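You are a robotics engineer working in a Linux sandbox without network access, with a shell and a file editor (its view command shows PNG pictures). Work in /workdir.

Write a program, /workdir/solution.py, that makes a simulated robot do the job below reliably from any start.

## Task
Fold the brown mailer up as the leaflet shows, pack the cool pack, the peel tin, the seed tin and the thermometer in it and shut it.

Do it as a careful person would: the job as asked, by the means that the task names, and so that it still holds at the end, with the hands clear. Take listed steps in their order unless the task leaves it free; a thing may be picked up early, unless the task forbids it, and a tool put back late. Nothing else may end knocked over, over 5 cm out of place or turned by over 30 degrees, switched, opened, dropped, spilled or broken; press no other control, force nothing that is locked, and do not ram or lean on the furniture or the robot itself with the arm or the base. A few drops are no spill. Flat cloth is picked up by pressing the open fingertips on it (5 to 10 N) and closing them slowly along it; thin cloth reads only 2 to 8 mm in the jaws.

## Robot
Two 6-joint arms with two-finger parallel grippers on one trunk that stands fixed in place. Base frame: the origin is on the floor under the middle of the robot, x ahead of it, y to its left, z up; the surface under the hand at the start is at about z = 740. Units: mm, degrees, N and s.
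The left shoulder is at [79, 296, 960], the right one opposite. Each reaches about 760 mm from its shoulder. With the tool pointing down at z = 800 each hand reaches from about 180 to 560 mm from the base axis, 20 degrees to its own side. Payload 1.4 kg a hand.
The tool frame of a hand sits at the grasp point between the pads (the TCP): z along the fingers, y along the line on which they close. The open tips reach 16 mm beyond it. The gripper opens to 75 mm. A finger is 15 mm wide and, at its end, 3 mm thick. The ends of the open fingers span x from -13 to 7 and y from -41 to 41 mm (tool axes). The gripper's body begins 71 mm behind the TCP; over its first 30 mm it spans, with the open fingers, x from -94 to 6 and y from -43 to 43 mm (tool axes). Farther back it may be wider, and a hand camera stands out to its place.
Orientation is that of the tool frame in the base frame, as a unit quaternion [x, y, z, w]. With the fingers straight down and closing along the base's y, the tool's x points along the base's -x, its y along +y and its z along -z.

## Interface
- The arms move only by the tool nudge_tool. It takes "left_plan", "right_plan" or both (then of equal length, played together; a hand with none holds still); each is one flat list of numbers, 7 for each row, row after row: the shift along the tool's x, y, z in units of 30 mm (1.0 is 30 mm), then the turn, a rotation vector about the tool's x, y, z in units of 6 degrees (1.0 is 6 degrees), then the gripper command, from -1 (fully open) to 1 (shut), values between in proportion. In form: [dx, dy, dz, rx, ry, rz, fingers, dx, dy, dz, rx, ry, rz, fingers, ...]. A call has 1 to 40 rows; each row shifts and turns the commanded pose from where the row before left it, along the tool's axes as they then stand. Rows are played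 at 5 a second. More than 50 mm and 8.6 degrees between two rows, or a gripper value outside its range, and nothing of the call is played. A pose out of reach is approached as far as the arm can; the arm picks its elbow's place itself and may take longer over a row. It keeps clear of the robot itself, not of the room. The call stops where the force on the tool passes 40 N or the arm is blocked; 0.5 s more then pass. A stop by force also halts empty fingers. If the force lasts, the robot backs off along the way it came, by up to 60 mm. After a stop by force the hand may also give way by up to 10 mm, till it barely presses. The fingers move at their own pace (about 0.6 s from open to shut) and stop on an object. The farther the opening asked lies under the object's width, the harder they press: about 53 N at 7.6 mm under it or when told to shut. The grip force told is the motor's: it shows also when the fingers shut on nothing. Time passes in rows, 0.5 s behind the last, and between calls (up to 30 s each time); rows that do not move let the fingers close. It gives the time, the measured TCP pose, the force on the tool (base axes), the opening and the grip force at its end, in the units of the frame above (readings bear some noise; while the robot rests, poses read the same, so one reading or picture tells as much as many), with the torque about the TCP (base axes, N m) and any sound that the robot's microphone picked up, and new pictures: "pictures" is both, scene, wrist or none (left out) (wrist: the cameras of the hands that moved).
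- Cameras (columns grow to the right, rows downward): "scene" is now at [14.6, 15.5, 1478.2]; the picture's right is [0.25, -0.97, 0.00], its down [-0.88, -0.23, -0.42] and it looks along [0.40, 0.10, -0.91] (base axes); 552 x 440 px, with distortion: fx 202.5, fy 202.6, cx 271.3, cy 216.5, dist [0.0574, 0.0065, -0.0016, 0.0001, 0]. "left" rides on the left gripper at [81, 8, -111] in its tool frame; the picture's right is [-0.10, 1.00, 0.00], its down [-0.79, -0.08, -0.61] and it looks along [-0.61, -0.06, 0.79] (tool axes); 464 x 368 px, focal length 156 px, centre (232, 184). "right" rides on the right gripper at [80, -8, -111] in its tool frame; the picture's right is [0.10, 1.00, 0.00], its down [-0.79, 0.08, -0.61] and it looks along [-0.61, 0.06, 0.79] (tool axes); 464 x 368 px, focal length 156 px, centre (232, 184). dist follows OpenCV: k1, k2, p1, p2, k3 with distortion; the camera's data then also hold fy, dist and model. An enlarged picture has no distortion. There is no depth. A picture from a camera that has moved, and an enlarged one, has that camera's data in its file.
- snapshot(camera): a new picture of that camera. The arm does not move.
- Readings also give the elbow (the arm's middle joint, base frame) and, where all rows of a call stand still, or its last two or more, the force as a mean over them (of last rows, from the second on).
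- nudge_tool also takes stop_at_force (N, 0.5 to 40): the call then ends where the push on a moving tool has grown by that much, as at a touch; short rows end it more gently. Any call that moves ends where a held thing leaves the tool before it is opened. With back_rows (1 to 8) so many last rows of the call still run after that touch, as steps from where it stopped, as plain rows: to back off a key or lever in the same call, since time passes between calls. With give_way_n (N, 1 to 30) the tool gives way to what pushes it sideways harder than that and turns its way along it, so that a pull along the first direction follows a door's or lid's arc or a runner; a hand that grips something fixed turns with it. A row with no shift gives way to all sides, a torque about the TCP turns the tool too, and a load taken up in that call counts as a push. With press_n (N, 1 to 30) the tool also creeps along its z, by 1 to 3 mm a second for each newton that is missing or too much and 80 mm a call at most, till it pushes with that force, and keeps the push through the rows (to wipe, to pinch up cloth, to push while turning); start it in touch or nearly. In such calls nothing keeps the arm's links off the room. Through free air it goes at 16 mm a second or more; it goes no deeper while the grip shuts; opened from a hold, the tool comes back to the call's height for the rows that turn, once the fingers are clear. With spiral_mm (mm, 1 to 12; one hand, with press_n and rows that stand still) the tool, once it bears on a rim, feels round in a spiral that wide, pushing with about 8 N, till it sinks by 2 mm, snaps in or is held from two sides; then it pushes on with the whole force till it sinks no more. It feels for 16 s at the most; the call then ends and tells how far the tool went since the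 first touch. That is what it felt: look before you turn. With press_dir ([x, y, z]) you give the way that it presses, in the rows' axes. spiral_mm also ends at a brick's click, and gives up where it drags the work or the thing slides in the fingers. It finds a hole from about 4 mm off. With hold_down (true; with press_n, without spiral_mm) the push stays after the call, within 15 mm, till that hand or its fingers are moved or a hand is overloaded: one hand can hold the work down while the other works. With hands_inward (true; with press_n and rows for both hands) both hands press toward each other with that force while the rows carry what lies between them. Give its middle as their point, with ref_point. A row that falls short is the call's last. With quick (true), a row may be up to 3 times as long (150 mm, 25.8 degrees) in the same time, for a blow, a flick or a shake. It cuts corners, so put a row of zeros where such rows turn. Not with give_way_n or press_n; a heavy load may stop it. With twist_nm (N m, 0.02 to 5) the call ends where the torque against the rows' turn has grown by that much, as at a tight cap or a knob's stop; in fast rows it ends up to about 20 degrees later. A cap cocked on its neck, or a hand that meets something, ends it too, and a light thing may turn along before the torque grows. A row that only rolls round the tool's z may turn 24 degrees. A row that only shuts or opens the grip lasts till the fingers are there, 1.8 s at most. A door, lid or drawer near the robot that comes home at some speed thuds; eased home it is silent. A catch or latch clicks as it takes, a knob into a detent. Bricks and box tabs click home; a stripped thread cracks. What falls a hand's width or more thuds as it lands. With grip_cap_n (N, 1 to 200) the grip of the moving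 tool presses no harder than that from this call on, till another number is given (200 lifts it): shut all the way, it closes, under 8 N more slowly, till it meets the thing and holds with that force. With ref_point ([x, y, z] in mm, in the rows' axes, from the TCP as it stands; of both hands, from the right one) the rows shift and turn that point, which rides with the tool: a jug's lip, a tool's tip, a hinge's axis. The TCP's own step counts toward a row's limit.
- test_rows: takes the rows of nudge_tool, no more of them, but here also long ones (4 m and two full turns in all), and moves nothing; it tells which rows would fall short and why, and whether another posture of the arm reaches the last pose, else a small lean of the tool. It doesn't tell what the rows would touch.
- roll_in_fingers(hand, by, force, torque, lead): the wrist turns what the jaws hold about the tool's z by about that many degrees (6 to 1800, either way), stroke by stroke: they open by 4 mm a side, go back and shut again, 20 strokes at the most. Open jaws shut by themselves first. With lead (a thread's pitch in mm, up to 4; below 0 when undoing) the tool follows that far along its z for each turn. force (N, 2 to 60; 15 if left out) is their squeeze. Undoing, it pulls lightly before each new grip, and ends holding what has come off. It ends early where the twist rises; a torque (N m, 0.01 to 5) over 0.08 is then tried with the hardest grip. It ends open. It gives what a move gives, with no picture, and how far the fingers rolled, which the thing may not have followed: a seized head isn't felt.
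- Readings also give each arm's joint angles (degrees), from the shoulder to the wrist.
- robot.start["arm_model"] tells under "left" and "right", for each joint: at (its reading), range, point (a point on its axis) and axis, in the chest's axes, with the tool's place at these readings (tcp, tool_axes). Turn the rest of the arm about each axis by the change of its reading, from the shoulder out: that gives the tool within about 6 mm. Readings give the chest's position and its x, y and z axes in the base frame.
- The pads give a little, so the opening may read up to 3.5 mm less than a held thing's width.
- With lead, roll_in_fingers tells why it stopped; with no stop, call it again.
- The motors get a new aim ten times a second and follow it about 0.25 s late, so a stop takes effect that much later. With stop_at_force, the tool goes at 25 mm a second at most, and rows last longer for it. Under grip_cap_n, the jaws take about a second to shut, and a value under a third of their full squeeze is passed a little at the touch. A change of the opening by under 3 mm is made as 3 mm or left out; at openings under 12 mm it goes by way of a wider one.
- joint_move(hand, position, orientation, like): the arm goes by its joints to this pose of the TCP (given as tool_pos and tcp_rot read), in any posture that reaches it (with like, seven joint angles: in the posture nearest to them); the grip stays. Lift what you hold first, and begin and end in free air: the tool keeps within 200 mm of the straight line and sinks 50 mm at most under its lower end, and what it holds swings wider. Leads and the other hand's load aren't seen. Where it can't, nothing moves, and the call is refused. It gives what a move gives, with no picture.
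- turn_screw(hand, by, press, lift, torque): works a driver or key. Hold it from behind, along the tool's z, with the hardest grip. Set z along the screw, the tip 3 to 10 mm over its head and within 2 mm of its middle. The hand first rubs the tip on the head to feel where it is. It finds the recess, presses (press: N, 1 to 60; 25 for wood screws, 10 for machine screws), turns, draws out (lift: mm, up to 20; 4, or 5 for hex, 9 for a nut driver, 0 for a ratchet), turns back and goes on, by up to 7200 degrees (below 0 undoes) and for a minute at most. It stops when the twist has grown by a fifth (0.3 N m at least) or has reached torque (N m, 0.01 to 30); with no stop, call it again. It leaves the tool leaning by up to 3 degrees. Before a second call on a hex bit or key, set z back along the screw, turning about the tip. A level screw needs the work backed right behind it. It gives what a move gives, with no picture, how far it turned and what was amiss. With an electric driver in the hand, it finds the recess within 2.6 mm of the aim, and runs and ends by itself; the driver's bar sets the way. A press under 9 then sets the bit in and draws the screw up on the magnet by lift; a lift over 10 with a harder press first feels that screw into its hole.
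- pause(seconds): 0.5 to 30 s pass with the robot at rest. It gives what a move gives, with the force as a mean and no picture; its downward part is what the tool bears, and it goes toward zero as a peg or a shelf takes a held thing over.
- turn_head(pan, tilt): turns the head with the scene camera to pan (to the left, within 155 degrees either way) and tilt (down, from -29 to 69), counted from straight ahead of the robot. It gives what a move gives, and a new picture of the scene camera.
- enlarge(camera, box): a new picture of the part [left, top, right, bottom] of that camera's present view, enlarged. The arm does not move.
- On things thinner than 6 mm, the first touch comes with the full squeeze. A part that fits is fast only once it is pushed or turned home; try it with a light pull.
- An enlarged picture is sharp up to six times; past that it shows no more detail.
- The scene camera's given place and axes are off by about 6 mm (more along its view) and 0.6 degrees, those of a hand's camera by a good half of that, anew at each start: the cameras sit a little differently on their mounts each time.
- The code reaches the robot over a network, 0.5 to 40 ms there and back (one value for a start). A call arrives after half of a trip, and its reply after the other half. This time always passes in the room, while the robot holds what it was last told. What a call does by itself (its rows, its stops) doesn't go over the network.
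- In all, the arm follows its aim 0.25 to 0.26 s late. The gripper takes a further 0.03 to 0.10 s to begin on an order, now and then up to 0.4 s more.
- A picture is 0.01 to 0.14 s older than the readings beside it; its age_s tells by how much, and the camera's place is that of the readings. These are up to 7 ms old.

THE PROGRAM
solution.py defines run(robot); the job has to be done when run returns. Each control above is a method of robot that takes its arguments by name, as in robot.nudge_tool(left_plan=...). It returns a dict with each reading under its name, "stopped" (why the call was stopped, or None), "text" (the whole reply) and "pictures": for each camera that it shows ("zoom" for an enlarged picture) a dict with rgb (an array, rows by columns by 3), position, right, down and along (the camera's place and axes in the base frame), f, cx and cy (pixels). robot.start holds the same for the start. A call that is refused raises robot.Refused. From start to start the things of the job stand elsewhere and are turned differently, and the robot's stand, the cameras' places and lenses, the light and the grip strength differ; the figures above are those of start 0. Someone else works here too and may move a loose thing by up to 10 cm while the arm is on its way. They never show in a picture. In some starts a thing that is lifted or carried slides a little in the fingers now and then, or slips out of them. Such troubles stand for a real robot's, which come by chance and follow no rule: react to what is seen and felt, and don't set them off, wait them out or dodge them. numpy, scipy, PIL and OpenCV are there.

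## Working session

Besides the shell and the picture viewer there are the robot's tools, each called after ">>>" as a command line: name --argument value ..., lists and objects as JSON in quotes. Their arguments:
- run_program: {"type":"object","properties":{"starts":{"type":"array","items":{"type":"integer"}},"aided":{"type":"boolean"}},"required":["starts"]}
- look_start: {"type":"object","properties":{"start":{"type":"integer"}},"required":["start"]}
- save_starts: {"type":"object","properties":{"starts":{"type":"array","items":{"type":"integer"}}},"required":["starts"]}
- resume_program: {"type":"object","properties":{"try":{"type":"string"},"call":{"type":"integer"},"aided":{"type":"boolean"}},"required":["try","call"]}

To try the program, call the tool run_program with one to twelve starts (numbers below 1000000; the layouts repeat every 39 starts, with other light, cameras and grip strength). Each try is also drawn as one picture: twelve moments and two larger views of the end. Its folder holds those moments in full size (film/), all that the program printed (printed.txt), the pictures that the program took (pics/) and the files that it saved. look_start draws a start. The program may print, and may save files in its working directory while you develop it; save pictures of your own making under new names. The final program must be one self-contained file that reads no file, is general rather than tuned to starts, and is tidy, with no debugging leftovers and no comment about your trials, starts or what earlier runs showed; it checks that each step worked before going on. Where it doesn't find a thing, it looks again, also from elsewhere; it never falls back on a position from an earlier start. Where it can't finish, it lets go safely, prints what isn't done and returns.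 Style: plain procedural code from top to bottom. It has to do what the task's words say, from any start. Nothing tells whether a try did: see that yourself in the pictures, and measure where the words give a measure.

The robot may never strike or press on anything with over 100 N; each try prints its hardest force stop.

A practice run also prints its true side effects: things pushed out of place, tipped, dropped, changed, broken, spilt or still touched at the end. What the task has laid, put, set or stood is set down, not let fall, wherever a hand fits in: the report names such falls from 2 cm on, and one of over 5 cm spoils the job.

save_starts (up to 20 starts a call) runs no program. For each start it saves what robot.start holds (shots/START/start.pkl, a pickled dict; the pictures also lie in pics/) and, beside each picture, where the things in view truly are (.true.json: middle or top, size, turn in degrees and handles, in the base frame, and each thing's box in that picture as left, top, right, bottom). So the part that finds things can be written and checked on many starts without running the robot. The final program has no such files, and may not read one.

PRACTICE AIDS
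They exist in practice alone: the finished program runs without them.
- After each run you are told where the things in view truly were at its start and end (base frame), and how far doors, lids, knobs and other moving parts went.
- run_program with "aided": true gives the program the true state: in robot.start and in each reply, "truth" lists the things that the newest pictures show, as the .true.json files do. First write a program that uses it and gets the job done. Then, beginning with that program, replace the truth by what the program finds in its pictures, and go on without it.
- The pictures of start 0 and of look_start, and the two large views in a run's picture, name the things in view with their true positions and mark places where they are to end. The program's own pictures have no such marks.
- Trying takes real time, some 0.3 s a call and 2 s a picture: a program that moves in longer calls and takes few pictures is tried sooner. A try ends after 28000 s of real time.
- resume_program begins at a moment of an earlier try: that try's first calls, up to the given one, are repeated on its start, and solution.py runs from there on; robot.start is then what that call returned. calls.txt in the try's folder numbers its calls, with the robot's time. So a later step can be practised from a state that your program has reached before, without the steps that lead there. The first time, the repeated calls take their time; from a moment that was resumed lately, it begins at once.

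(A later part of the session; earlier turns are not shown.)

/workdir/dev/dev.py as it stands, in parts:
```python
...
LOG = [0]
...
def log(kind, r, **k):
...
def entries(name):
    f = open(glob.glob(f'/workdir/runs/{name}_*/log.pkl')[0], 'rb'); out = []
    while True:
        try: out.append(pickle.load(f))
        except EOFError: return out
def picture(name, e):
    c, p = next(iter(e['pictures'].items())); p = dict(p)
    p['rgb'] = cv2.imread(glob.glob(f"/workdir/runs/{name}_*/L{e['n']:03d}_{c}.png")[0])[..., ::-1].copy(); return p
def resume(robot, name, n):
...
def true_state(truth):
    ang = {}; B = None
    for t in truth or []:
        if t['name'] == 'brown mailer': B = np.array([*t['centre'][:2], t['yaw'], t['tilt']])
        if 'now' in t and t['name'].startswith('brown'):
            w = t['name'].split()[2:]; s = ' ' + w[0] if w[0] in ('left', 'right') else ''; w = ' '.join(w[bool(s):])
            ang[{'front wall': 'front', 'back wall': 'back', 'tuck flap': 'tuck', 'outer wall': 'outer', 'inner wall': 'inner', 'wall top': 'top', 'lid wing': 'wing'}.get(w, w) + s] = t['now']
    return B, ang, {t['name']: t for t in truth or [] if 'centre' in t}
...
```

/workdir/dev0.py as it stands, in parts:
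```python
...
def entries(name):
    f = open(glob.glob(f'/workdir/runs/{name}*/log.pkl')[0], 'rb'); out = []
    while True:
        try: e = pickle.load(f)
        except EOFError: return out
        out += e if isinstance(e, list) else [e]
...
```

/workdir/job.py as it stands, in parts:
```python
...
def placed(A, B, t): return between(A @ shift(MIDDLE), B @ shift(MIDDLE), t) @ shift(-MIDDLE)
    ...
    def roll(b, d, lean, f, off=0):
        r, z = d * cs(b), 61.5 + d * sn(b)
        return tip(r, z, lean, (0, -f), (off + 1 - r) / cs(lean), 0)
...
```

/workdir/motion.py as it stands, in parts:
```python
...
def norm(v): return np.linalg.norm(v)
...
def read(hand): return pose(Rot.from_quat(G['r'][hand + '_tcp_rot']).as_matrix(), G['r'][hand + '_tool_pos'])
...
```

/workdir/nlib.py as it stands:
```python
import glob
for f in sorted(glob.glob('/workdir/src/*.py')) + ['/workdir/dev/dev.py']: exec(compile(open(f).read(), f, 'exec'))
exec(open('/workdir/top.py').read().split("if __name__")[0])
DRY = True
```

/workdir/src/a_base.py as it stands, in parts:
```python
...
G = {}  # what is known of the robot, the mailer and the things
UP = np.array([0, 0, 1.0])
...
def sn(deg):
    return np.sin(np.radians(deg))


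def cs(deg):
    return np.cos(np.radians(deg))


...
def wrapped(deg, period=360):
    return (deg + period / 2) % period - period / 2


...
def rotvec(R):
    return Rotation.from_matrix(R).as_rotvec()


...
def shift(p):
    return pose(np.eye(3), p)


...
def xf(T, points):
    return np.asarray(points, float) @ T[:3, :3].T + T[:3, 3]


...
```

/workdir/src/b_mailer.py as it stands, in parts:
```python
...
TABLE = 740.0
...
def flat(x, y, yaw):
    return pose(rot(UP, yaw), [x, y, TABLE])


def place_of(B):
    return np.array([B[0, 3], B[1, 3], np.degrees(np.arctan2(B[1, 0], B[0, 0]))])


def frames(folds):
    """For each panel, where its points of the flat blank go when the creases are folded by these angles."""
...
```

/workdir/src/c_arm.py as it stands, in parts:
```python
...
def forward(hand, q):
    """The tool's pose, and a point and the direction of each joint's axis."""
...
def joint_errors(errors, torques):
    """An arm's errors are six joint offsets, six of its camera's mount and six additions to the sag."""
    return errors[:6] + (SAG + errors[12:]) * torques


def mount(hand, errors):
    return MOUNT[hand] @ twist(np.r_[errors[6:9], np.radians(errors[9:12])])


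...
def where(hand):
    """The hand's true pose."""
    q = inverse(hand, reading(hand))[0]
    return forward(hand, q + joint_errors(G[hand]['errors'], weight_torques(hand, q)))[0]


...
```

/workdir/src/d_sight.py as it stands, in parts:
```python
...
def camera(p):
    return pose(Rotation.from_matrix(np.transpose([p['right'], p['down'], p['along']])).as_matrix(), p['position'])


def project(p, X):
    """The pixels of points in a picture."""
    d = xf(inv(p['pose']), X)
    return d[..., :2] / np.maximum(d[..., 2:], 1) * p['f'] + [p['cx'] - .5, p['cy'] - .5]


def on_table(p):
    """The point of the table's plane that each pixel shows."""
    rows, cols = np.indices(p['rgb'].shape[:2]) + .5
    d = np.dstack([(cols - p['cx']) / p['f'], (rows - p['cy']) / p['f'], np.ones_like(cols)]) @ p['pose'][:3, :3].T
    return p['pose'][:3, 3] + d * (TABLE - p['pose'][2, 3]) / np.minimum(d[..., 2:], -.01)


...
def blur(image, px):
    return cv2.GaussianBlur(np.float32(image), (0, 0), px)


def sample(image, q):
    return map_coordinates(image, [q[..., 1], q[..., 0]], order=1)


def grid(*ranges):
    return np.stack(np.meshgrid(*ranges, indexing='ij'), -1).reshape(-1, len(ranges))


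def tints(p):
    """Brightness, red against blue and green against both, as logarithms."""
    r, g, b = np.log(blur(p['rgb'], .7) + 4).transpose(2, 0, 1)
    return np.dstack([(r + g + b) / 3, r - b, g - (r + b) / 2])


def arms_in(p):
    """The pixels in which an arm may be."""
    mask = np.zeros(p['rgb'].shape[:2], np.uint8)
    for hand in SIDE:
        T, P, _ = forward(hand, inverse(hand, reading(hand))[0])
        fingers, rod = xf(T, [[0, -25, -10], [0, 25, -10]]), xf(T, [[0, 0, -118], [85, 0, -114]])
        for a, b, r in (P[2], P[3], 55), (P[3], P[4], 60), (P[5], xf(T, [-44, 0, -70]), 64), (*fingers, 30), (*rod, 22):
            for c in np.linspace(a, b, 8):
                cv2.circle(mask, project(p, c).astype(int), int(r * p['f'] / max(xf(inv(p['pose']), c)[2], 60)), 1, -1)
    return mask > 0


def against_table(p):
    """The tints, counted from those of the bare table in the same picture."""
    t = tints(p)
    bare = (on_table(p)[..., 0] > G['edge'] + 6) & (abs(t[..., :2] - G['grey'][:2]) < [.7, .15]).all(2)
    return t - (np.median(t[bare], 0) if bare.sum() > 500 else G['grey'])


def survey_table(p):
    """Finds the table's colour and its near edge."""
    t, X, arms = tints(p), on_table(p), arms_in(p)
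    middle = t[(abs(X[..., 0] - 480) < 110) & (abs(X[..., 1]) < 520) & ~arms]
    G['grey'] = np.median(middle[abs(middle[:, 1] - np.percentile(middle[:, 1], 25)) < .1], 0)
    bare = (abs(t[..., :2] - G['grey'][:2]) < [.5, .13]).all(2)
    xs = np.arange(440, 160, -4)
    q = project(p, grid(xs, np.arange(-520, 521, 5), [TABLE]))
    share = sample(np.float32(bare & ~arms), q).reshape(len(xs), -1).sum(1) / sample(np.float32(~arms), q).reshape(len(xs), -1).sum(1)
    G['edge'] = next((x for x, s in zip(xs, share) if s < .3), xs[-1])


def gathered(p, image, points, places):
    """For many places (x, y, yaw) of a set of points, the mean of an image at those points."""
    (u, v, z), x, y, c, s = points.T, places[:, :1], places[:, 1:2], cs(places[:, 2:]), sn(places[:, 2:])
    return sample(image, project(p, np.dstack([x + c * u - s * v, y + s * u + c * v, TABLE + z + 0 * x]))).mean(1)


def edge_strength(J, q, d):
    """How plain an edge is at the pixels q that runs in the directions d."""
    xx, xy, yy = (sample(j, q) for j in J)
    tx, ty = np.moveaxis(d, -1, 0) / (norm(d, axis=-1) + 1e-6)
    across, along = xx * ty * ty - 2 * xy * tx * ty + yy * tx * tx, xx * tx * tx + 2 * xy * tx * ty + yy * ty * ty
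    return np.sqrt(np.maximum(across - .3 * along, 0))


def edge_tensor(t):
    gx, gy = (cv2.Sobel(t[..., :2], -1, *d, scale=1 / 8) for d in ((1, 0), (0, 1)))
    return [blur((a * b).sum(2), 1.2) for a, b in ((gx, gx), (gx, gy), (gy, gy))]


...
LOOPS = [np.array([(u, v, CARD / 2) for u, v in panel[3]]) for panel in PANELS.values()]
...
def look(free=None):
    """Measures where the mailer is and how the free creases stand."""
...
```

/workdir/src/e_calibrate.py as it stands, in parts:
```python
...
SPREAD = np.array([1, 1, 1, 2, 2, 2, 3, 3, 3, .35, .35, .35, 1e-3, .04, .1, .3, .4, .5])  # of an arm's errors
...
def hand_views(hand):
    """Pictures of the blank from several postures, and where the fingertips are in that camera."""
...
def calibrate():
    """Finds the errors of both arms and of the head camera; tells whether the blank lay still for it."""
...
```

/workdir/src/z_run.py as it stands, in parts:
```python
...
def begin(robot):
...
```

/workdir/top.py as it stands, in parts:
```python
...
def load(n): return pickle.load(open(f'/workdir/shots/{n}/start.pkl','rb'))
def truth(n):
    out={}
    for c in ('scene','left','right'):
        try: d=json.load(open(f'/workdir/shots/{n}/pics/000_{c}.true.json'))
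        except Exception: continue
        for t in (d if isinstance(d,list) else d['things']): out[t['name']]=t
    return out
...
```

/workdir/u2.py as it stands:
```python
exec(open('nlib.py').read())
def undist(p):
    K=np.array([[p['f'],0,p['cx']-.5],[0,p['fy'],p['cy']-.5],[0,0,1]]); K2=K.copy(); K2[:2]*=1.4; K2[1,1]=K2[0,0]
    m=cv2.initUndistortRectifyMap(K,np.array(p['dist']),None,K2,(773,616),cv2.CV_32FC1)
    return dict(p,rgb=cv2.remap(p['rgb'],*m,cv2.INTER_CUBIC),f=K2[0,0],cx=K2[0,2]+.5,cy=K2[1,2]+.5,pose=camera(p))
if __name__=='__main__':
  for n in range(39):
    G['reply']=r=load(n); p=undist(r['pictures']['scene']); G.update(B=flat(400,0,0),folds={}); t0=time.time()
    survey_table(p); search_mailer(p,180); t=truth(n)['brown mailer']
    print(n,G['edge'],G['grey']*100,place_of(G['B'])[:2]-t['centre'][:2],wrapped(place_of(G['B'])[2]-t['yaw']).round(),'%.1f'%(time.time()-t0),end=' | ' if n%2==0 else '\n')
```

View /workdir/tmp/m.png

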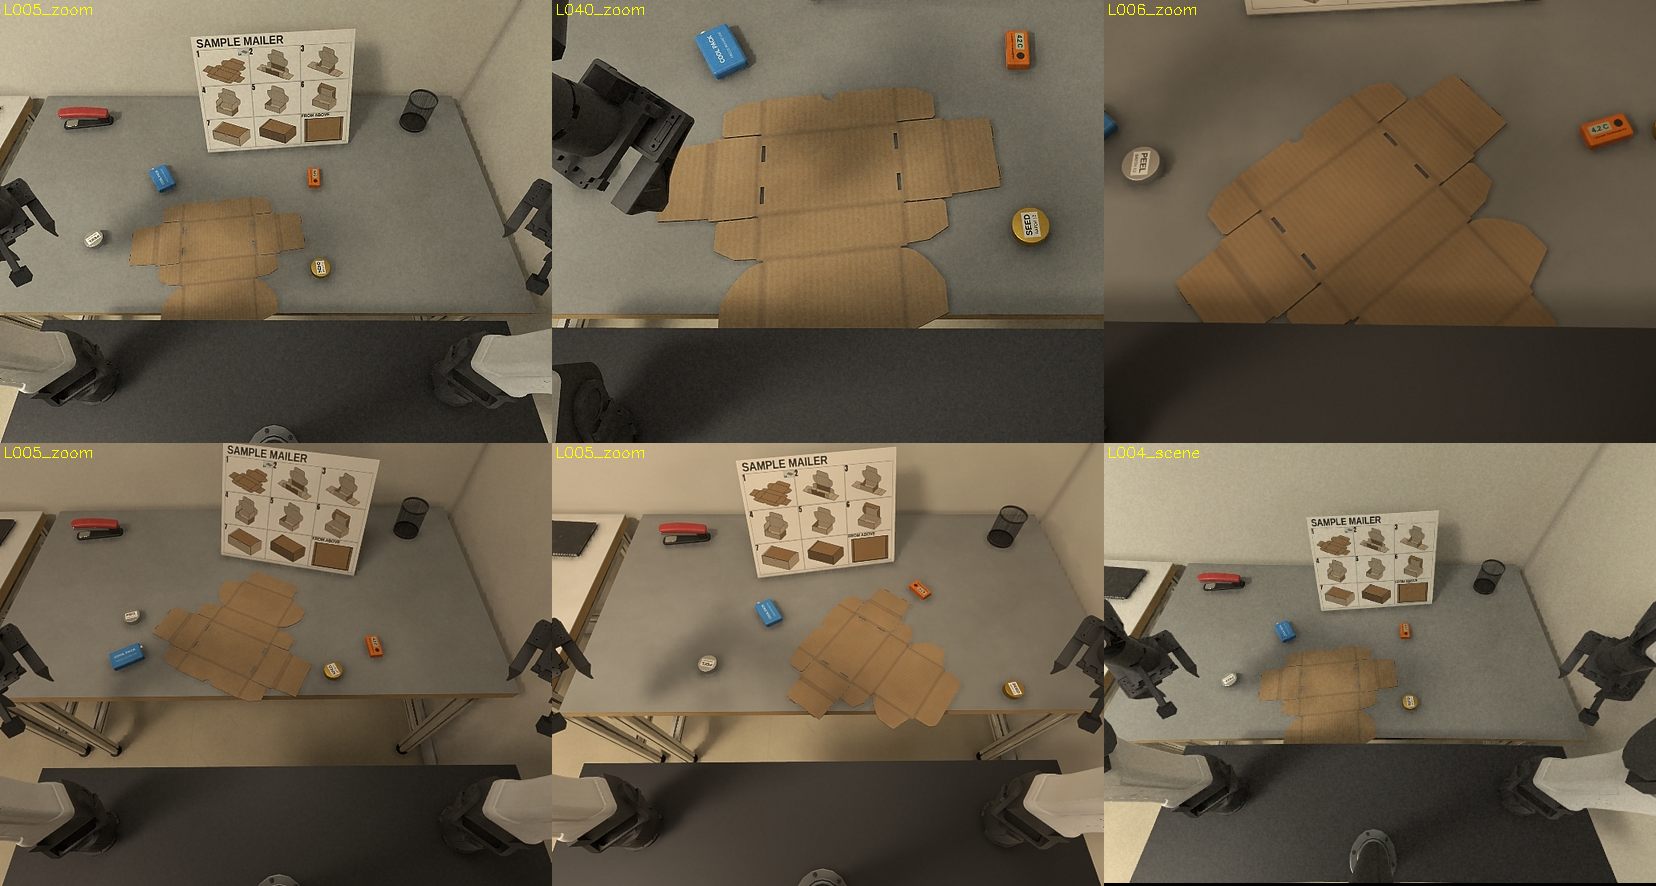

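```bash
cd /workdir; python3 - <<'EOF'
import re
s=open('src/d_sight.py').read()
s=s.replace('''    """The pixels in which an arm may be."""
    mask = np.zeros(p['rgb'].shape[:2], np.uint8)
''','''    """The pixels in which an arm or the robot's stand may be."""
    mask = np.uint8(on_table(p)[..., 0] < 200)
''')
s=s.replace('''    t, X, arms = tints(p), on_table(p), arms_in(p)
''','''    t, X, arms = tints(p), on_table(p), arms_in(p)
''').replace("xs = np.arange(440, 160, -4)","xs = np.arange(440, 203, -4)")
open('src/d_sight.py','w').write(s)
s=open('dev/dev.py').read()
s=s.replace("f'/workdir/runs/{name}_*/log.pkl'","f'/workdir/runs/{name}*/log.pkl'").replace("runs/{name}_*/L","runs/{name}*/L")
open('dev/dev.py','w').write(s)
EOF
cat >> nlib.py <<'EOF'
class Replay:
    """Serves the logged replies in order."""
    def __init__(s, name):
        s.name = name; s.E = {e['n']: e for e in entries(name) if e['kind'] != 'mark'}; s.start = s.get(min(s.E)); s.n = min(s.E)
    def get(s, n):
        e = {k: v for k, v in s.E[n].items() if k not in ('G', 'kind', 'n', 'args')}
        if len(e.get('pictures', {})) == 1: e['pictures'] = {next(iter(e['pictures'])): picture(s.name, s.E[n])}
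        return e
    def __getattr__(s, a):
        def f(**k):
            s.n += 1
            while s.E[s.n]['kind'] != a: s.n += 1
            return s.get(s.n)
        return f
def at(name, n, E=None):
    """G as it was at a call, and that call's picture."""
    E = E or entries(name); L = [e for e in E if e['n'] <= n and e['kind'] != 'mark']
    G.update(L[-1]['G']); G['reply'] = [e for e in L if 'left_tool_pos' in e][-1]; TRUTH[:] = L[-1].get('truth') or []; LOG[0] = n + 1
    if not L[-1].get('pictures'): return
    p = picture(name, L[-1]); c = L[-1]['args']['camera']
    return dict(p, pose=camera(p) @ G['eye'] if c == 'scene' else where(c) @ mount(c, G[c]['errors']))
def draw(p, B, folds, im=None, col=(0, 255, 0)):
    im = p['rgb'][..., ::-1].copy() if im is None else im
    for T, loop in zip(frames(folds).values(), LOOPS): cv2.polylines(im, [np.int32(project(p, xf(B @ T, loop)) * 16)], True, col, 1, cv2.LINE_AA, 4)
    return im
def montage(ims, cols, scale=1, out='/workdir/tmp/m.png'):
    h, w = max(i.shape[0] for i in ims), max(i.shape[1] for i in ims); ims = [cv2.copyMakeBorder(i, 0, h - i.shape[0], 0, w - i.shape[1], 0) for i in ims]
    ims += [ims[0] * 0] * (-len(ims) % cols)
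    cv2.imwrite(out, cv2.resize(np.vstack([np.hstack(ims[i:i + cols]) for i in range(0, len(ims), cols)]), None, fx=scale, fy=scale, interpolation=cv2.INTER_AREA))
EOF
cat > u3.py <<'EOF'
exec(open('nlib.py').read())
name='069_start'+sys.argv[1]; R=Replay(name); begin(R); R.n=11
ims=[]; fo=fit_outline
def fit_outline(p,B):
    C,W,s=fo(p,B); E=inv(inv(B)@p['pose'])@C; print('share %.2f'%s,E[:3,3],np.degrees(rotvec(E[:3,:3]))); ims.append(draw(dict(p,pose=B@C),B,{})); return C,W,s
ls=least_squares
def least_squares(*a,**k):
    b=ls(*a,**k); print(b.fun[:39]); print(b.fun[39:99].reshape(-1,6)); print(b.fun[99:]); return b
calibrate(); montage(ims,4,.8)
EOF
python3 u3.py 6
```

```text
5 edge 204 grey [470.4  18.3   4.9]
6 look [383. 147.  96.] err [-7.9  1.8  0.4] tilt 0 
share 0.87 [-4.2  1.6 -5.1] [ 1.3  2.2 -1.2]
share 0.86 [-4.7  1.5 -7.4] [ 1.9  1.6 -2.4]
share 0.78 [-1.6  0.6 -0.1] [ 0.5  2.4 -0.4]
share 0.72 [-6.5  1.5 -3.3] [ 0.6  0.6 -3.2]
share 0.98 [-1.4  0.6 -5.1] [ 1.4  2.  -1.5]
share 0.90 [13.9 -6.6 -1.2] [-3.4  0.1 -0.2]
share 0.90 [11.8  7.1  7.6] [-2.2 -1.8 -1.7]
share 0.83 [ 7.2 -6.4 -5.8] [-1.9  1.3  1.6]
share 0.66 [ 4.6 14.1 13.5] [ 0.2 -1.8 -2.7]
share 0.98 [15.   0.9  3.3] [-3.5 -0.3 -0.6]
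35 look [383. 146.  96.] err [-7.9  1.1  0.2] tilt 0 
share 0.67 [ 2.5  6.  -1.7] [ 0.4 -0.1  0.1]
[ 0.1  1.   1.2 -2.1 -0.3  0.4  0.8  0.4  1.  -0.1 -0.1 -0.1 -0.1  0.7 -0.4  0.  -0.7 -0.  -0.2  0.4  0.3  2.3  0.6 -1.2 -0.7  0.7 -0.2  0.4  0.1  1.9 -0.3 -0.8  0.3
 -0.  -0.6 -1.1 -0.2 -0.   0.1]
[[ 2.2  1.   0.9  1.4  0.1  1.4]
 [ 0.2 -0.2  1.9 -1.9 -1.3  0.8]
 [ 0.2  1.6 -0.4 -1.1  3.  -2.2]
 [-0.6 -1.1 -0.9  0.4 -1.5  1.5]
 [-0.6  1.2  1.3  0.5 -0.9 -1.9]
 [-3.1  1.6  1.2  0.6 -2.8  0.2]
 [ 0.9 -0.6  2.3 -0.8  3.  -0.4]
 [ 0.1  0.2 -1.6 -1.4  1.7  0.1]
 [ 0.3 -2.3 -0.9  0.2  0.8 -1.3]
 [ 0.5  1.6  0.4  1.3 -0.4  1.2]]
[ 0.3  0.1 -1.1  0.4  0.4  0.   0.6  0. ]
36 calibrated 10 4 cost 62 eye [ 6.  -0.3  1.9] [ 0.4 -1.3 -1.9] [-2.1 -0.3  0.4  1.7  0.9  2. ] [ 2.3  0.6 -1.2 -1.3  1.4 -0.3]
36 cal [384. 158.  99.] err [-7.1 12.7  2.6] tilt 0 
```

View /workdir/tmp/m.png

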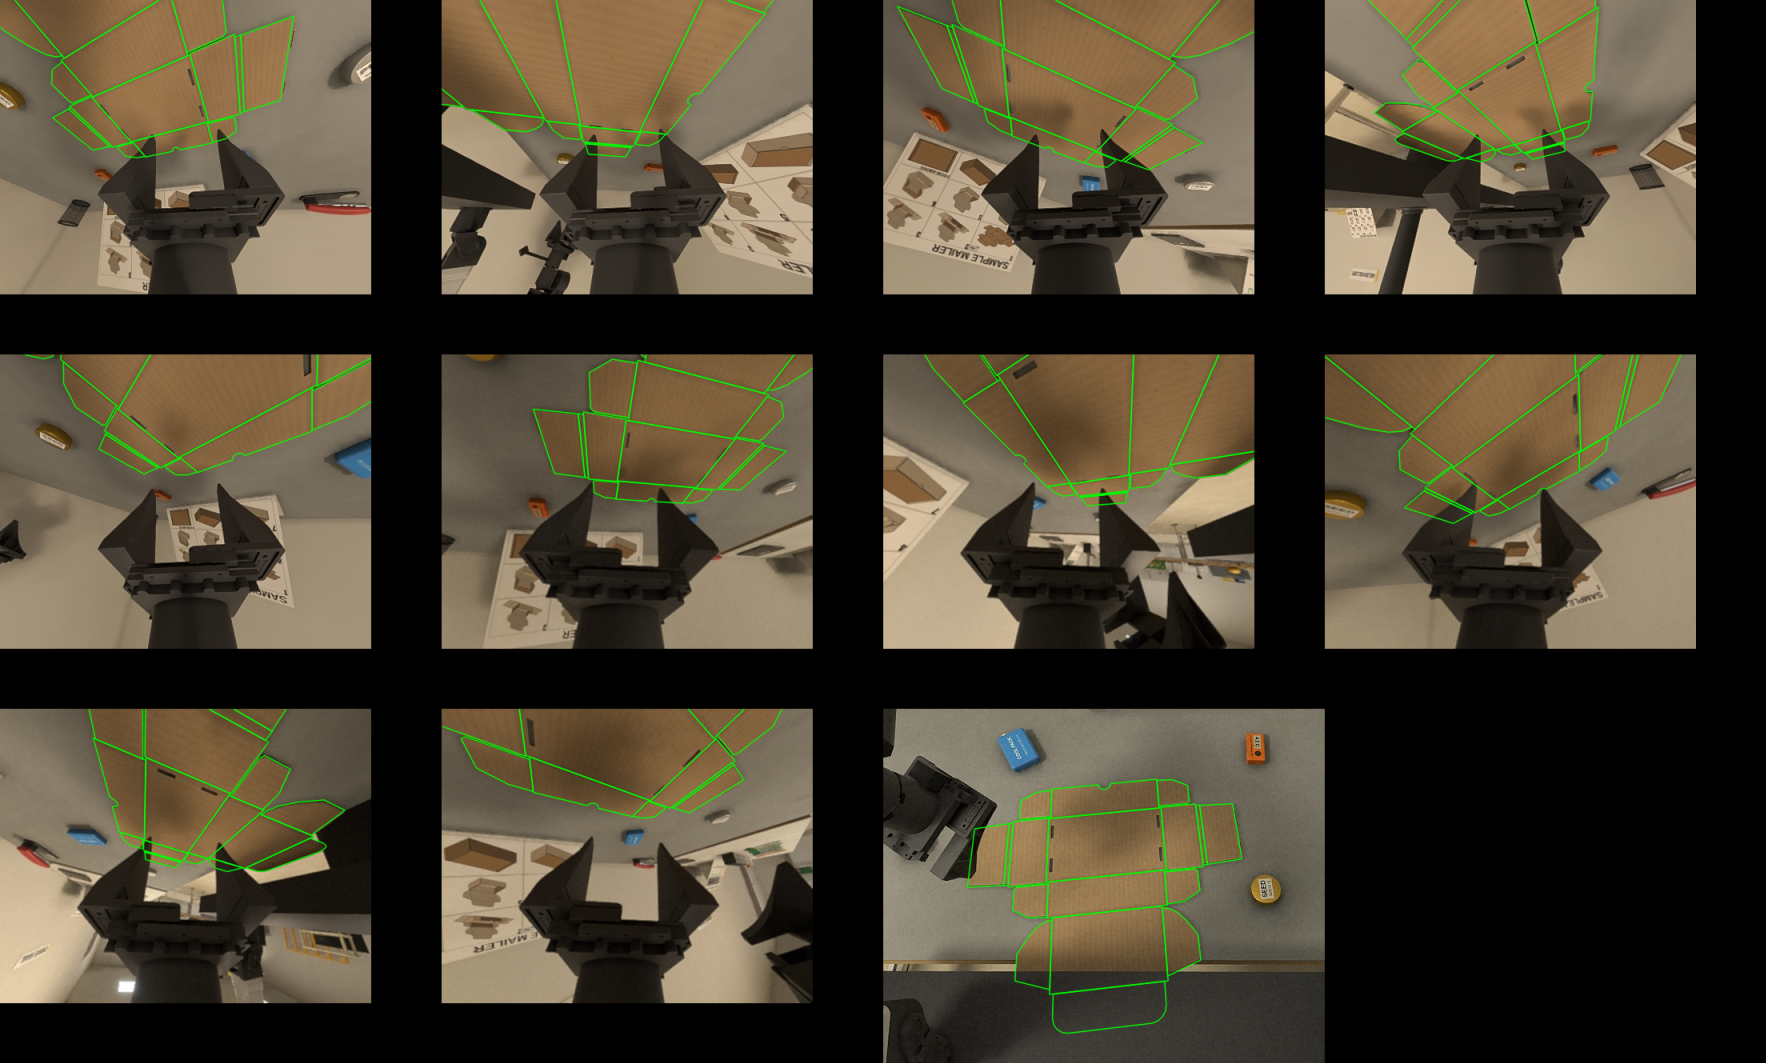

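```bash
cd /workdir; cat > u4.py <<'EOF'
exec(open('nlib.py').read())
import io,contextlib
D={}
for s in ('6','14','22'):
    name='069_start'+s; R=Replay(name)
    with contextlib.redirect_stdout(io.StringIO()):
        begin(R); R.n=11
        a,b=hand_views('left'),hand_views('right'); look()
    D[s]=(a[0]+b[0],a[1]+b[1],place_of(G['B']),true_state(TRUTH)[0][:3])
pickle.dump(D,open('tmp/cal.pkl','wb'))
print(R.start['text'][:100]); print(load(6)['arm_model']['left']); print(load(14)['arm_model']['left'])
EOF
python3 u4.py; cat > u5.py <<'EOF'
exec(open('nlib.py').read())
D=pickle.load(open('tmp/cal.pkl','rb'))
def solve(views,ends,b0,sb,base=1e-3,sp=SPREAD):
    def unpack(x): return flat(*b0+x[:3]*sb),{'left':x[3:21]*sp,'right':x[21:39]*sp},{'left':x[39:42]*base,'right':x[42:45]*base}
    def mis(x):
        B,e,t=unpack(x); rest=[x]
        for hand,q,tq,C,W in views:
            E=inv(B@C)@shift(t[hand])@forward(hand,q+joint_errors(e[hand],tq))[0]@mount(hand,e[hand]); rest.append(W@np.r_[E[:3,3],rotvec(E[:3,:3])])
        for hand,p,X,px in ends: rest.append((project(dict(p,pose=mount(hand,e[hand])),X)-px)*450/p['f'])
        return np.concatenate(rest)
    r=least_squares(mis,np.zeros(45),loss='soft_l1',f_scale=2.5); return r,*unpack(r.x)
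if __name__=='__main__':
  for s,(v,en,b0,bt) in D.items():
    for tag,b,sb,base in (('free',b0,[12,12,2],1e-3),('true',bt,[.3,.3,.3],1e-3),('true+base',bt,[.3,.3,.3],4),('free+base',b0,[8,8,.6],4),('tight',b0,[8,8,.6],1e-3)):
        r,B,e,t=solve(v,en,b,np.array(sb),base); d=place_of(B)-bt; d[2]=wrapped(d[2])
        print(s,tag,'cost %.0f'%r.cost,d,e['left'][:6],e['right'][:6],e['left'][6:9],e['right'][6:9],t['left'],t['right'])
EOF
python3 u5.py
```

```text
time: 0.0
left_tool_pos: [272.0, 579.3, 952.3]
left_tcp_rot: [-0.004, 1.0, 0.005, 0.001]
left_contac
{'at': [3.57, 7.28, 0.0, 103.04, 69.34, 89.98, 3.06], 'range': [[-148.0, 173.0], [-88.0, 118.0], [0.0, 0.0], [2.0, 175.0], [-88.0, 88.0], [2.0, 178.0], [-118.0, 118.0]], 'point': [[60.0, 300.0, -40.9], [80.0, 298.7, 0.0], [80.0, 298.7, 0.0], [113.3, 296.6, 261.9], [363.4, 281.0, 233.1], [403.3, 278.6, 159.3], [364.1, 281.0, 123.8]], 'axis': [[0.0, 0.0, -1.0], [0.0623, 0.9981, 0.0], [0.0, 0.0, 0.0], [0.0623, 0.9981, 0.0], [0.0623, 0.9981, 0.0], [0.998, -0.0623, 0.0061], [-0.006, 0.0007, 1.0]], 'slides': [False, False, False, False, False, False, False], 'tcp': [320.9, 281.3, -7.5], 'tool_axes': [[-0.9999, 0.0089, -0.006], [0.0089, 1.0, -0.0006], [0.006, -0.0007, -1.0]]}
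{'at': [-27.41, 25.0, 0.0, 80.71, 73.88, 90.54, -26.87], 'range': [[-148.0, 173.0], [-88.0, 118.0], [0.0, 0.0], [2.0, 175.0], [-88.0, 88.0], [2.0, 178.0], [-118.0, 118.0]], 'point': [[60.0, 300.0, -40.9], [77.8, 309.2, 0.0], [77.8, 309.2, 0.0], [176.8, 360.5, 239.3], [400.6, 476.6, 230.7], [436.1, 495.0, 157.0], [401.1, 477.3, 121.4]], 'axis': [[0.0, 0.0, -1.0], [-0.4603, 0.8877, 0.0], [0.0, 0.0, 0.0], [-0.4603, 0.8877, 0.0], [-0.4603, 0.8877, 0.0], [0.8877, 0.4603, 0.0072], [-0.0021, -0.0117, 0.9999]], 'slides': [False, False, False, False, False, False, False], 'tcp': [357.4, 478.4, -9.7], 'tool_axes': [[-1.0, -0.0095, -0.0022], [-0.0095, 0.9999, 0.0117], [0.0021, 0.0117, -0.9999]]}
6 free cost 62 [-7.1 12.7  2.6] [-2.1 -0.3  0.4  1.7  0.9  2. ] [ 2.3  0.6 -1.2 -1.3  1.4 -0.3] [-0.4 -0.3 -0.4] [1.3 0.3 5.7] [ 0. -0. -0.] [-0.  0. -0.]
6 true cost 84 [0.  0.2 0.8] [-0.5  1.8 -2.2  2.5  0.9  1.7] [ 1.  -0.7  0.5 -2.2  1.4  0. ] [-0.2 -0.3  0.2] [1.6 0.2 4.9] [ 0. -0. -0.] [-0.  0. -0.]
6 true+base cost 53 [-0.  -0.   0.5] [-0.6 -0.5  0.3  1.9  0.9  1.5] [-0.2 -0.6 -0.1 -1.7  1.3 -0.6] [ 0.2 -0.3 -0.4] [1.  0.3 5.2] [11.3 -4.7 -1.1] [-9.3  5.4 -1.8]
6 free+base cost 51 [-4.1  3.2  1.2] [-1.2 -0.7  0.5  1.9  0.9  1.6] [ 0.5 -0.6 -0.1 -1.7  1.3 -0.6] [ 0.1 -0.3 -0.5] [1.  0.3 5.2] [ 6.4 -5.3 -1.1] [-8.2  4.6 -1.7]
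6 tight cost 67 [-5.9 10.9  2.3] [-1.8  0.   0.   1.8  0.9  1.9] [ 2.1  0.4 -1.  -1.4  1.4 -0.2] [-0.3 -0.3 -0.3] [1.3 0.3 5.5] [ 0. -0. -0.] [-0.  0. -0.]
14 free cost 40 [2.1 4.9 0.2] [ 0.8 -0.2 -0.2 -0.7  3.6 -0.2] [-0.3 -0.5 -0.  -1.5 -1.9 -0.8] [ 0.2 -0.5 -6.2] [ 1.1  4.3 -0.7] [-0. -0. -0.] [0. 0. 0.]
14 true cost 42 [ 0.   0.1 -0.3] [ 1.3  0.1 -0.6 -0.5  3.6 -0.2] [-0.7 -1.3  0.9 -1.8 -1.9 -0.7] [ 0.1 -0.5 -6. ] [ 1.1  4.2 -0.9] [ 0. -0.  0.] [-0.  0. -0.]
14 true+base cost 37 [ 0.   0.  -0.1] [ 0.7 -0.5  0.1 -0.8  3.6 -0.4] [-0.9 -1.   0.7 -1.8 -1.9 -1. ] [ 0.4 -0.5 -6.3] [ 0.8  4.2 -0.8] [-1.3 -5.8 -0.4] [-1.3  0.7  0.7]
14 free+base cost 36 [2.4 7.6 0.4] [ 0.2 -0.6  0.2 -0.8  3.6 -0.4] [-0.4 -0.7  0.4 -1.7 -1.9 -1. ] [ 0.5 -0.5 -6.3] [ 0.8  4.3 -0.8] [-1.9 -2.2 -0.6] [1.6 4.1 0.9]
14 tight cost 41 [2.2 5.4 0.2] [ 0.7 -0.3 -0.1 -0.7  3.6 -0.2] [-0.2 -0.5 -0.1 -1.4 -1.9 -0.8] [ 0.2 -0.5 -6.2] [ 1.1  4.3 -0.7] [-0. -0. -0.] [0. 0. 0.]
22 free cost 83 [-6.   0.7  1. ] [-1.2 -0.4  0.3  0.4 -2.   1.3] [ 0.7  0.5 -0.9  0.8  1.2 -2.3] [ 0.1 -0.1  1.8] [0.8 0.4 1.9] [ 0. -0. -0.] [-0.  0. -0.]
22 true cost 94 [-0.3 -0.2  0.6] [-1.3  0.7 -1.1  1.  -2.1  0.9] [ 0.2  1.3 -2.   1.4  1.2 -2.4] [0.6 0.  2. ] [0.9 0.5 2.4] [ 0. -0.  0.] [0. 0. 0.]
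22 true+base cost 80 [-0.  -0.   0.4] [-1.1 -0.5  0.3  0.5 -2.1  0.9] [-0.4  0.2 -0.6  0.8  1.2 -2.5] [ 0.6 -0.   1.9] [0.6 0.4 1.8] [ 6.7 -0.  -0.3] [-0.6  7.5 -0.7]
22 free+base cost 78 [-5.8 -0.9  0.9] [-1.4 -0.8  0.6  0.4 -2.1  1. ] [ 0.1  0.1 -0.5  0.7  1.2 -2.6] [ 0.4 -0.   1.8] [0.5 0.4 1.7] [ 1.1 -3.9 -0.8] [-2.5  3.3 -1.1]
22 tight cost 83 [-6.1  0.6  1. ] [-1.2 -0.4  0.3  0.4 -2.   1.3] [ 0.7  0.5 -0.8  0.8  1.2 -2.3] [ 0.1 -0.1  1.8] [0.8 0.4 1.8] [ 0. -0. -0.] [-0.  0. -0.]
```

```bash
cd /workdir; cat > u6.py <<'EOF'
exec(open('nlib.py').read())
ims=[]
for s in ('6','14','22'):
    name='069_start'+s; E=entries(name)
    T=true_state([e for e in E if e['n']==7][0]['truth'])[2]
    for ns,half in (((8,9,10,11),70),((44,46,48,50),70)):
      for n,k in zip(ns,['cool pack','peel tin','seed tin','thermometer']):
        p=at(name,n,E); q=project(p,T[k]['centre']); ims.append(cv2.resize(cv2.getRectSubPix(p['rgb'][...,::-1].copy(),(2*half*(2 if n<20 else 1),)*2,tuple(q)),(200,200),interpolation=cv2.INTER_CUBIC))
montage(ims,8)
EOF
python3 u6.py
```

```text
(no output)
```

View /workdir/tmp/m.png

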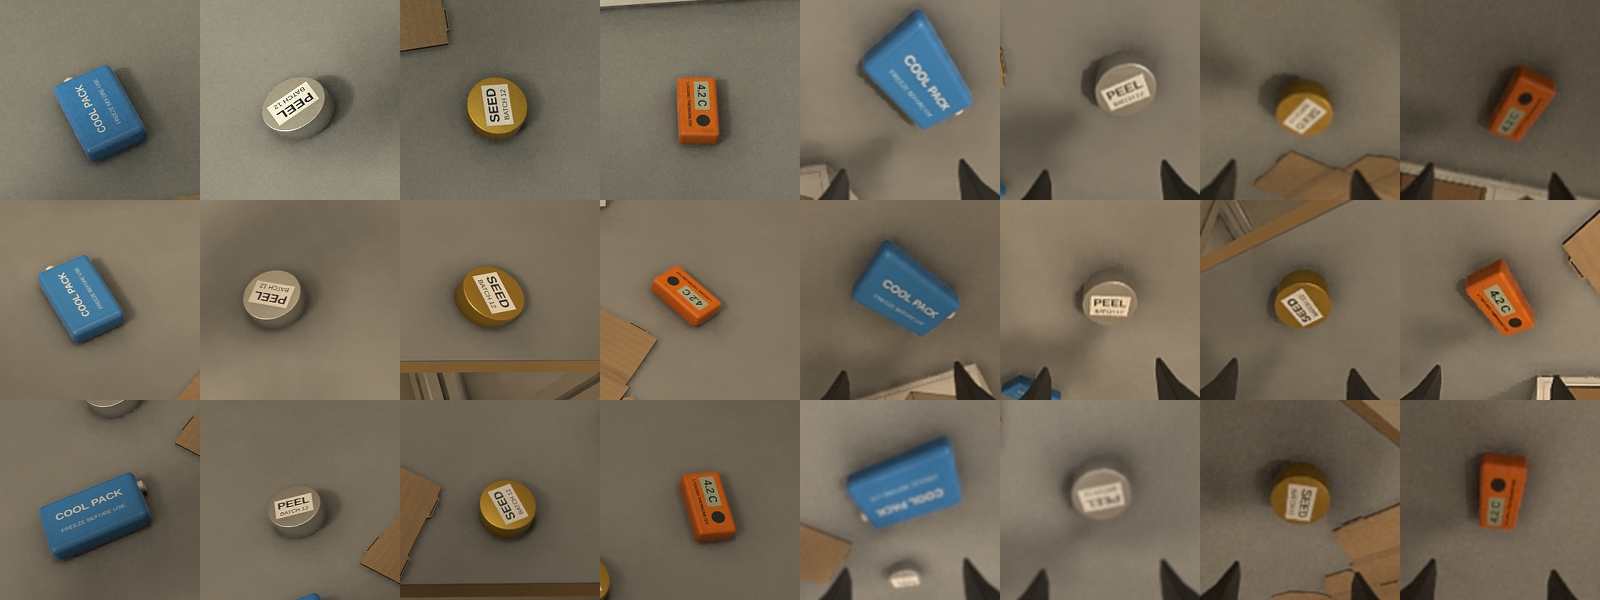

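```bash
cd /workdir; cat > src/f_things.py <<'EOF'
# ---------------------------------------------------------------- finding the things to be packed

THINGS = {'cool pack': (84, 50, 18), 'peel tin': (46, 46, 18), 'seed tin': (46, 46, 18), 'thermometer': (60, 32, 16)}


def outline(name, margin=0, z=None):
    """Points round a thing's top, or round it at another height."""
    length, breadth, height = THINGS[name]
    a = np.arange(5, 360, 10)
    P = np.c_[cs(a), sn(a)]
    if length > breadth:
        P /= (abs(P) ** 10).sum(1)[:, None] ** .1
    return np.c_[P * [length / 2 + margin, breadth / 2 + margin], np.full(len(a), height if z is None else z)]


def likeness(name, t, J):
    """How much each pixel looks like a thing: blue, orange, gold, or colourless with print on it."""
    warm, green = t[..., 1], t[..., 2]
    if name == 'cool pack':
        return np.clip((-warm - .25) / .2, 0, 1)
    if name == 'peel tin':
        return np.tanh(np.sqrt(J[0] + J[2]) / .06) - 2 * np.clip((abs(warm) - .15) / .15, 0, 1)
    gold = np.clip((green - .08) / .06, -1, 1)
    return np.clip((warm - .55) / .15, 0, 1) * (gold if name == 'seed tin' else -gold)


def fit_thing(p, name, middle, reach, z=0):
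    """The place (x, y, yaw) within reach of the middle that looks most like the thing, and whether it will do."""
    t = against_table(p)
    J, rim = edge_tensor(t), outline(name) + z * UP
    like = likeness(name, t, J)
    inside = np.concatenate([outline(name, margin)[::step] for margin, step in ((-3, 2), (-8, 3), (-14, 6))]) + z * UP
    around = outline(name, 15, z + 9)[::2]
    turns = np.arange(0, 180, 30) if THINGS[name][0] > THINGS[name][1] else [0]

    def score(places):
        q = project(p, placed(rim, places))
        edges = np.tanh(edge_strength(J, q, np.roll(q, 1, 1) - np.roll(q, -1, 1)) / .05).mean(1)
        return gathered(p, like, inside, places) - gathered(p, like.clip(0), around, places) + edges

    places = grid(*(np.arange(m - r, m + r + 1, 5) for m, r in zip(middle, np.broadcast_to(reach, 2))), [0])
    first = gathered(p, like, outline(name, -12)[::4] + z * UP, places) - gathered(p, like.clip(0), around[::2], places)
    places = (places[np.argsort(first)[-400:], None] + np.outer(turns, UP)).reshape(-1, 3)
    for step in 2.5, 1, .4:
        near = np.arange(-3, 4) * step
        places = places[score(places).argmax()] + grid(near, near, 2 * near if len(turns) > 1 else [0])
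    scores = score(places)
    return places[scores.argmax()], scores.max()
EOF
python3 - <<'EOF'
s=open('/workdir/src/d_sight.py').read()
a=s.index('def gathered'); b=s.index('def edge_strength')
s=s[:a]+'''def placed(points, places):
    """A set of points at each of many places (x, y, yaw) on the table."""
    (u, v, z), x, y, c, s = points.T, places[:, :1], places[:, 1:2], cs(places[:, 2:]), sn(places[:, 2:])
    return np.dstack([x + c * u - s * v, y + s * u + c * v, TABLE + z + 0 * x])


def gathered(p, image, points, places):
    """For each place, the mean of an image at the points."""
    return sample(image, project(p, placed(points, places))).mean(1)


'''+s[b:]
open('/workdir/src/d_sight.py','w').write(s)
EOF
cat > u6.py <<'EOF'
exec(open('u2.py').read().split('if __name__')[0])
for s in ('6','14','22'):
    name='069_start'+s; E=entries(name)
    T=true_state([e for e in E if e['n']==7][0]['truth'])[2]
    for i,k in enumerate(THINGS):
        out=f'{s} {k}'
        for n,mid,reach in ((7,(460,0),(290,640)),(8+i,T[k]['centre'],100),(44+2*i,T[k]['centre'],100)):
            p=at(name,n,E); t0=time.time(); pl,sc=fit_thing(p,k,mid[:2],reach)
            out+=f" | {pl[:2]-T[k]['centre'][:2]} {wrapped(pl[2]-T[k]['yaw'],180)*(i in(0,3)):.0f} s={sc:.2f}"
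            t=against_table(p); q=project(p,placed(outline(k,-4),pl[None])[0]); out+=str(np.median([sample(t[...,c],q) for c in range(3)],1)*100//1) if n>7 else ''
            if n==7: other=np.array([-1,-1,1,1][i]*330); out+=' false %.2f'%fit_thing(p,k,(460,other),(290,300))[1]
        print(out)
EOF
python3 u6.py
```

```text
6 cool pack | [-17.9  -5.5] -2 s=2.00 false 0.95 | [-19.   -6.4] -1 s=2.00[ -22. -104.   10.] | [-19.   17.3] 0 s=2.00[ -20. -105.    8.]
6 peel tin | [-8.5 -7.4] 0 s=1.44 false 1.40 | [-12.9 -12.5] 0 s=1.27[-23.  -1.   0.] | [-21.9   2.5] 0 s=1.53[-15.   1.   0.]
6 seed tin | [-11.6   4.1] -0 s=1.53 false 0.97 | [-8.9  3. ] -0 s=1.69[ -9. 103.  30.] | [-0.6  4. ] -0 s=1.64[-26.  94.  26.]
6 thermometer | [-12.5  -6.1] -2 s=1.35 false 0.94 | [-15.  -25.4] 0 s=0.52[-13.   1.  -1.] | [-1.9 17.5] 2 s=1.16[-29. 119.   1.]
14 cool pack | [-3.5 15.9] -1 s=2.00 false 0.60 | [-0.4 17.9] -1 s=1.98[  -7. -107.    9.] | [-5.   8.1] 0 s=1.99[ -27. -104.    8.]
14 peel tin | [-162.4 -885.1] -0 s=1.63 false 1.63 | [ 0.6 19. ] -0 s=1.46[15.  6.  1.] | [-2.5  6.5] -0 s=1.53[-6.  6.  0.]
14 seed tin | [-4.5 13.9] -0 s=1.50 false 0.72 | [1.1 9.3] -0 s=1.67[-36. 115.  33.] | [-1.   3.9] -0 s=1.65[-45.  98.  29.]
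14 thermometer | [ 4.  13.5] -4 s=1.60 false 0.85 | [-48.1  81.9] 18 s=0.55[-5. 43.  3.] | [-8.9  2.9] 2 s=0.93[-56. 131.   5.]
22 cool pack | [-18.8  -2.4] 5 s=2.00 false 0.75 | [-16.3  -1.9] 3 s=1.86[ -23. -106.    9.] | [-12.5   2.5] -1 s=1.86[-29. -87.   5.]
22 peel tin | [-328.9  195.6] 0 s=1.53 false 1.27 | [-14.4  -2.9] 0 s=1.33[7. 7. 0.] | [-11.   -1.1] 0 s=1.49[-5.  5.  0.]
22 seed tin | [-17.   -3.5] -0 s=1.50 false 0.90 | [-9.2 -3.9] -0 s=1.67[-10. 106.  32.] | [-9.4 -4.8] -0 s=1.66[-49. 113.  32.]
22 thermometer | [-6.5 -1.5] 1 s=1.25 false 0.79 | [-12.1  -7.1] -1 s=0.66[-36. 169.  17.] | [-6.4 -4.6] -16 s=1.00[-53. 133.   5.]
```

```bash
cd /workdir; python3 - <<'EOF'
s=open('/workdir/src/f_things.py').read()
a=s.index('def likeness')
s=s[:a]+'''def likeness(name, t, J, px):
    """How much each pixel looks like a thing (blue, orange, gold, or colourless print), and how unlike its surroundings."""
    warm, red = t[..., 1], t[..., 1] / 2 - t[..., 2]
    if name == 'peel tin':
        xx, xy, yy = (blur(j, px) for j in J)
        crossing = np.sqrt(np.maximum(xx + yy - np.hypot(xx - yy, 2 * xy), 0))
        coloured = np.clip((abs(warm) - .15) / .12, 0, 1)
        return np.tanh(crossing / .05) - 2 * coloured, np.clip(np.sqrt(J[0] + J[2]) / .04 - .4, 0, 1.5) * (1 - blur(coloured, 1))
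    orange = np.clip((red - .33) / .12, 0, 1)
    like = {'cool pack': np.clip((-warm - .25) / .2, 0, 1), 'thermometer': orange,
            'seed tin': np.clip((warm - .55) / .15, 0, 1) * (1 - 2 * orange)}[name]
    return like, like.clip(0)


def fit_thing(p, name, middle, reach, z=0):
    """The place (x, y, yaw) within reach of the middle that looks most like the thing, and its score."""
    t = against_table(p)
    J, rim = edge_tensor(t), outline(name) + z * UP
    like, unlike = likeness(name, t, J, 4 * p['f'] / norm(p['pose'][:3, 3] - [*middle, TABLE]))
    inside = np.concatenate([outline(name, margin)[::step] for margin, step in ((-3, 2), (-8, 3), (-14, 4))]) + z * UP
    around = outline(name, 16, z + 9)[::2]
    turns = np.arange(0, 180, 30) if THINGS[name][0] > THINGS[name][1] else [0]

    def score(places):
        q = project(p, placed(rim, places))
        edges = np.tanh(edge_strength(J, q, np.roll(q, 1, 1) - np.roll(q, -1, 1)) / .05).mean(1)
        return gathered(p, like, inside, places) - gathered(p, unlike, around, places) + edges

    places = grid(*(np.arange(m - r, m + r + 1, 5) for m, r in zip(middle, np.broadcast_to(reach, 2))), [0])
    places = places[places[:, 0] > G['edge'] - 10]
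    first = gathered(p, like, inside[::3], places) - gathered(p, unlike, around, places)
    places = (places[np.argsort(first)[-400:], None] + np.outer(turns, UP)).reshape(-1, 3)
    for step in 2.5, 1, .4:
        near = np.arange(-3, 4) * step
        places = places[score(places).argmax()] + grid(near, near, 2 * near if len(turns) > 1 else [0])
    scores = score(places)
    return places[scores.argmax()], scores.max()
'''
open('/workdir/src/f_things.py','w').write(s)
s=open('/workdir/u6.py').read()
s=s.replace("t=against_table(p); q=","0 and (t:=against_table(p)); q=").replace("; out+=str(np.median([sample(t[...,c],q) for c in range(3)],1)*100//1) if n>7 else ''","").replace("if n==7: other=np.array([-1,-1,1,1][i]*330); out+=' false %.2f'%fit_thing(p,k,(460,other),(290,300))[1]","if n==7: other=np.array([-1,-1,1,1][i]*330); f=fit_thing(p,k,(460,other),(290,300)); out+=' false %.2f %s'%(f[1],f[0][:2].round())")
open('/workdir/u6.py','w').write(s)
EOF
python3 u6.py; cat > u7.py <<'EOF'
exec(open('u2.py').read().split('if __name__')[0])
for n in range(39):
    G['reply']=r=load(n); p=undist(r['pictures']['scene']); survey_table(p); T=truth(n); A=arms_in(p); out=''
    for k in THINGS:
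        if k not in T or sample(np.float32(A),project(p,[T[k]['centre']]))[0]>.5: continue
        pl,sc=fit_thing(p,k,(460,0),(290,640)); e=norm(pl[:2]-T[k]['centre'][:2])
        out+=f' {k[:4]} {sc:.2f}'+(f' !!{pl[:2].round()} {fit_thing(p,k,T[k]["centre"][:2],30)[1]:.2f}' if e>32 else '')
    print(n,out,end=' |' if n%2==0 else '\n')
EOF
python3 u7.py
```

```text
6 cool pack | [-18.5  -5.9] -1 s=2.00 false 0.95 [745. -18.] | [-19.   -6.4] -1 s=2.00 | [-19.   17.3] 0 s=2.00
6 peel tin | [-102.7  139.4] 0 s=1.53 false 1.29 [ 259. -594.] | [-7.5 -2.5] 0 s=1.61 | [-20.4  11.9] 0 s=1.59
6 seed tin | [-11.6   4.1] -0 s=1.49 false 0.97 [371. 445.] | [-8.5  5. ] -0 s=1.64 | [-0.7  3.9] -0 s=1.60
6 thermometer | [-16.6   6.6] 14 s=1.76 false 0.89 [738. 165.] | [-11.5   5.4] 1 s=1.82 | [-2.9 14.2] -8 s=1.74
14 cool pack | [-3.5 15.9] -1 s=2.00 false 0.60 [756. -85.] | [-0.4 17.9] -1 s=1.98 | [-5.   8.1] 0 s=1.99
14 peel tin | [ 1.5 22.6] -0 s=1.39 false 1.05 [ 416. -578.] | [ 0. 20.] -0 s=1.82 | [-2.5  6.9] -0 s=1.65
14 seed tin | [-4.9 15.4] -0 s=1.48 false 0.76 [742. 190.] | [ 1.1 10.9] -0 s=1.63 | [-1.   3.9] -0 s=1.62
14 thermometer | [-3.9 15.4] -13 s=1.80 false 0.81 [747. 184.] | [ 1.  11.5] -4 s=1.78 | [-5.5  0.1] -3 s=1.84
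22 cool pack | [-18.8  -2.4] 5 s=2.00 false 0.75 [ 755. -210.] | [-16.9  -2.3] 4 s=1.86 | [-12.5   2.5] -1 s=1.87
22 peel tin | [-14.5  -6.1] 0 s=1.43 false 1.03 [ 398. -591.] | [-14.6  -2.1] 0 s=1.61 | [-11.  -1.] 0 s=1.55
22 seed tin | [-17.   -3.5] -0 s=1.48 false 0.91 [465. 370.] | [-10.   -2.5] -0 s=1.62 | [-9.  -4.6] -0 s=1.61
22 thermometer | [-13.    0.5] 15 s=1.83 false 0.69 [760.  42.] | [-7.5 -2.1] 0 s=1.84 | [-8.   0.5] 4 s=1.74
0  cool 2.00 peel 1.32 seed 0.98 ther 1.69 |1  cool 2.00 ther 1.20 !![ 539. -477.] 1.20
2  cool 1.99 peel 1.35 ther 1.78 |3  cool 2.00 peel 1.34 !![326. -60.] 0.54 seed 1.33
4  cool 1.75 peel 1.40 seed 1.30 |5  cool 1.99 peel 1.56 seed 1.37Traceback (most recent call last):
  File "/workdir/u7.py", line 7, in <module>
    out+=f' {k[:4]} {sc:.2f}'+(f' !!{pl[:2].round()} {fit_thing(p,k,T[k]["centre"][:2],30)[1]:.2f}' if e>32 else '')
                                                      ~~~~~~~~~^^^^^^^^^^^^^^^^^^^^^^^^^^^
  File "/workdir/src/f_things.py", line 50, in fit_thing
    places = places[score(places).argmax()] + grid(near, near, 2 * near if len(turns) > 1 else [0])
                    ~~~~~~~~~~~~~~~~~~~~^^
ValueError: attempt to get argmax of an empty sequence
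```

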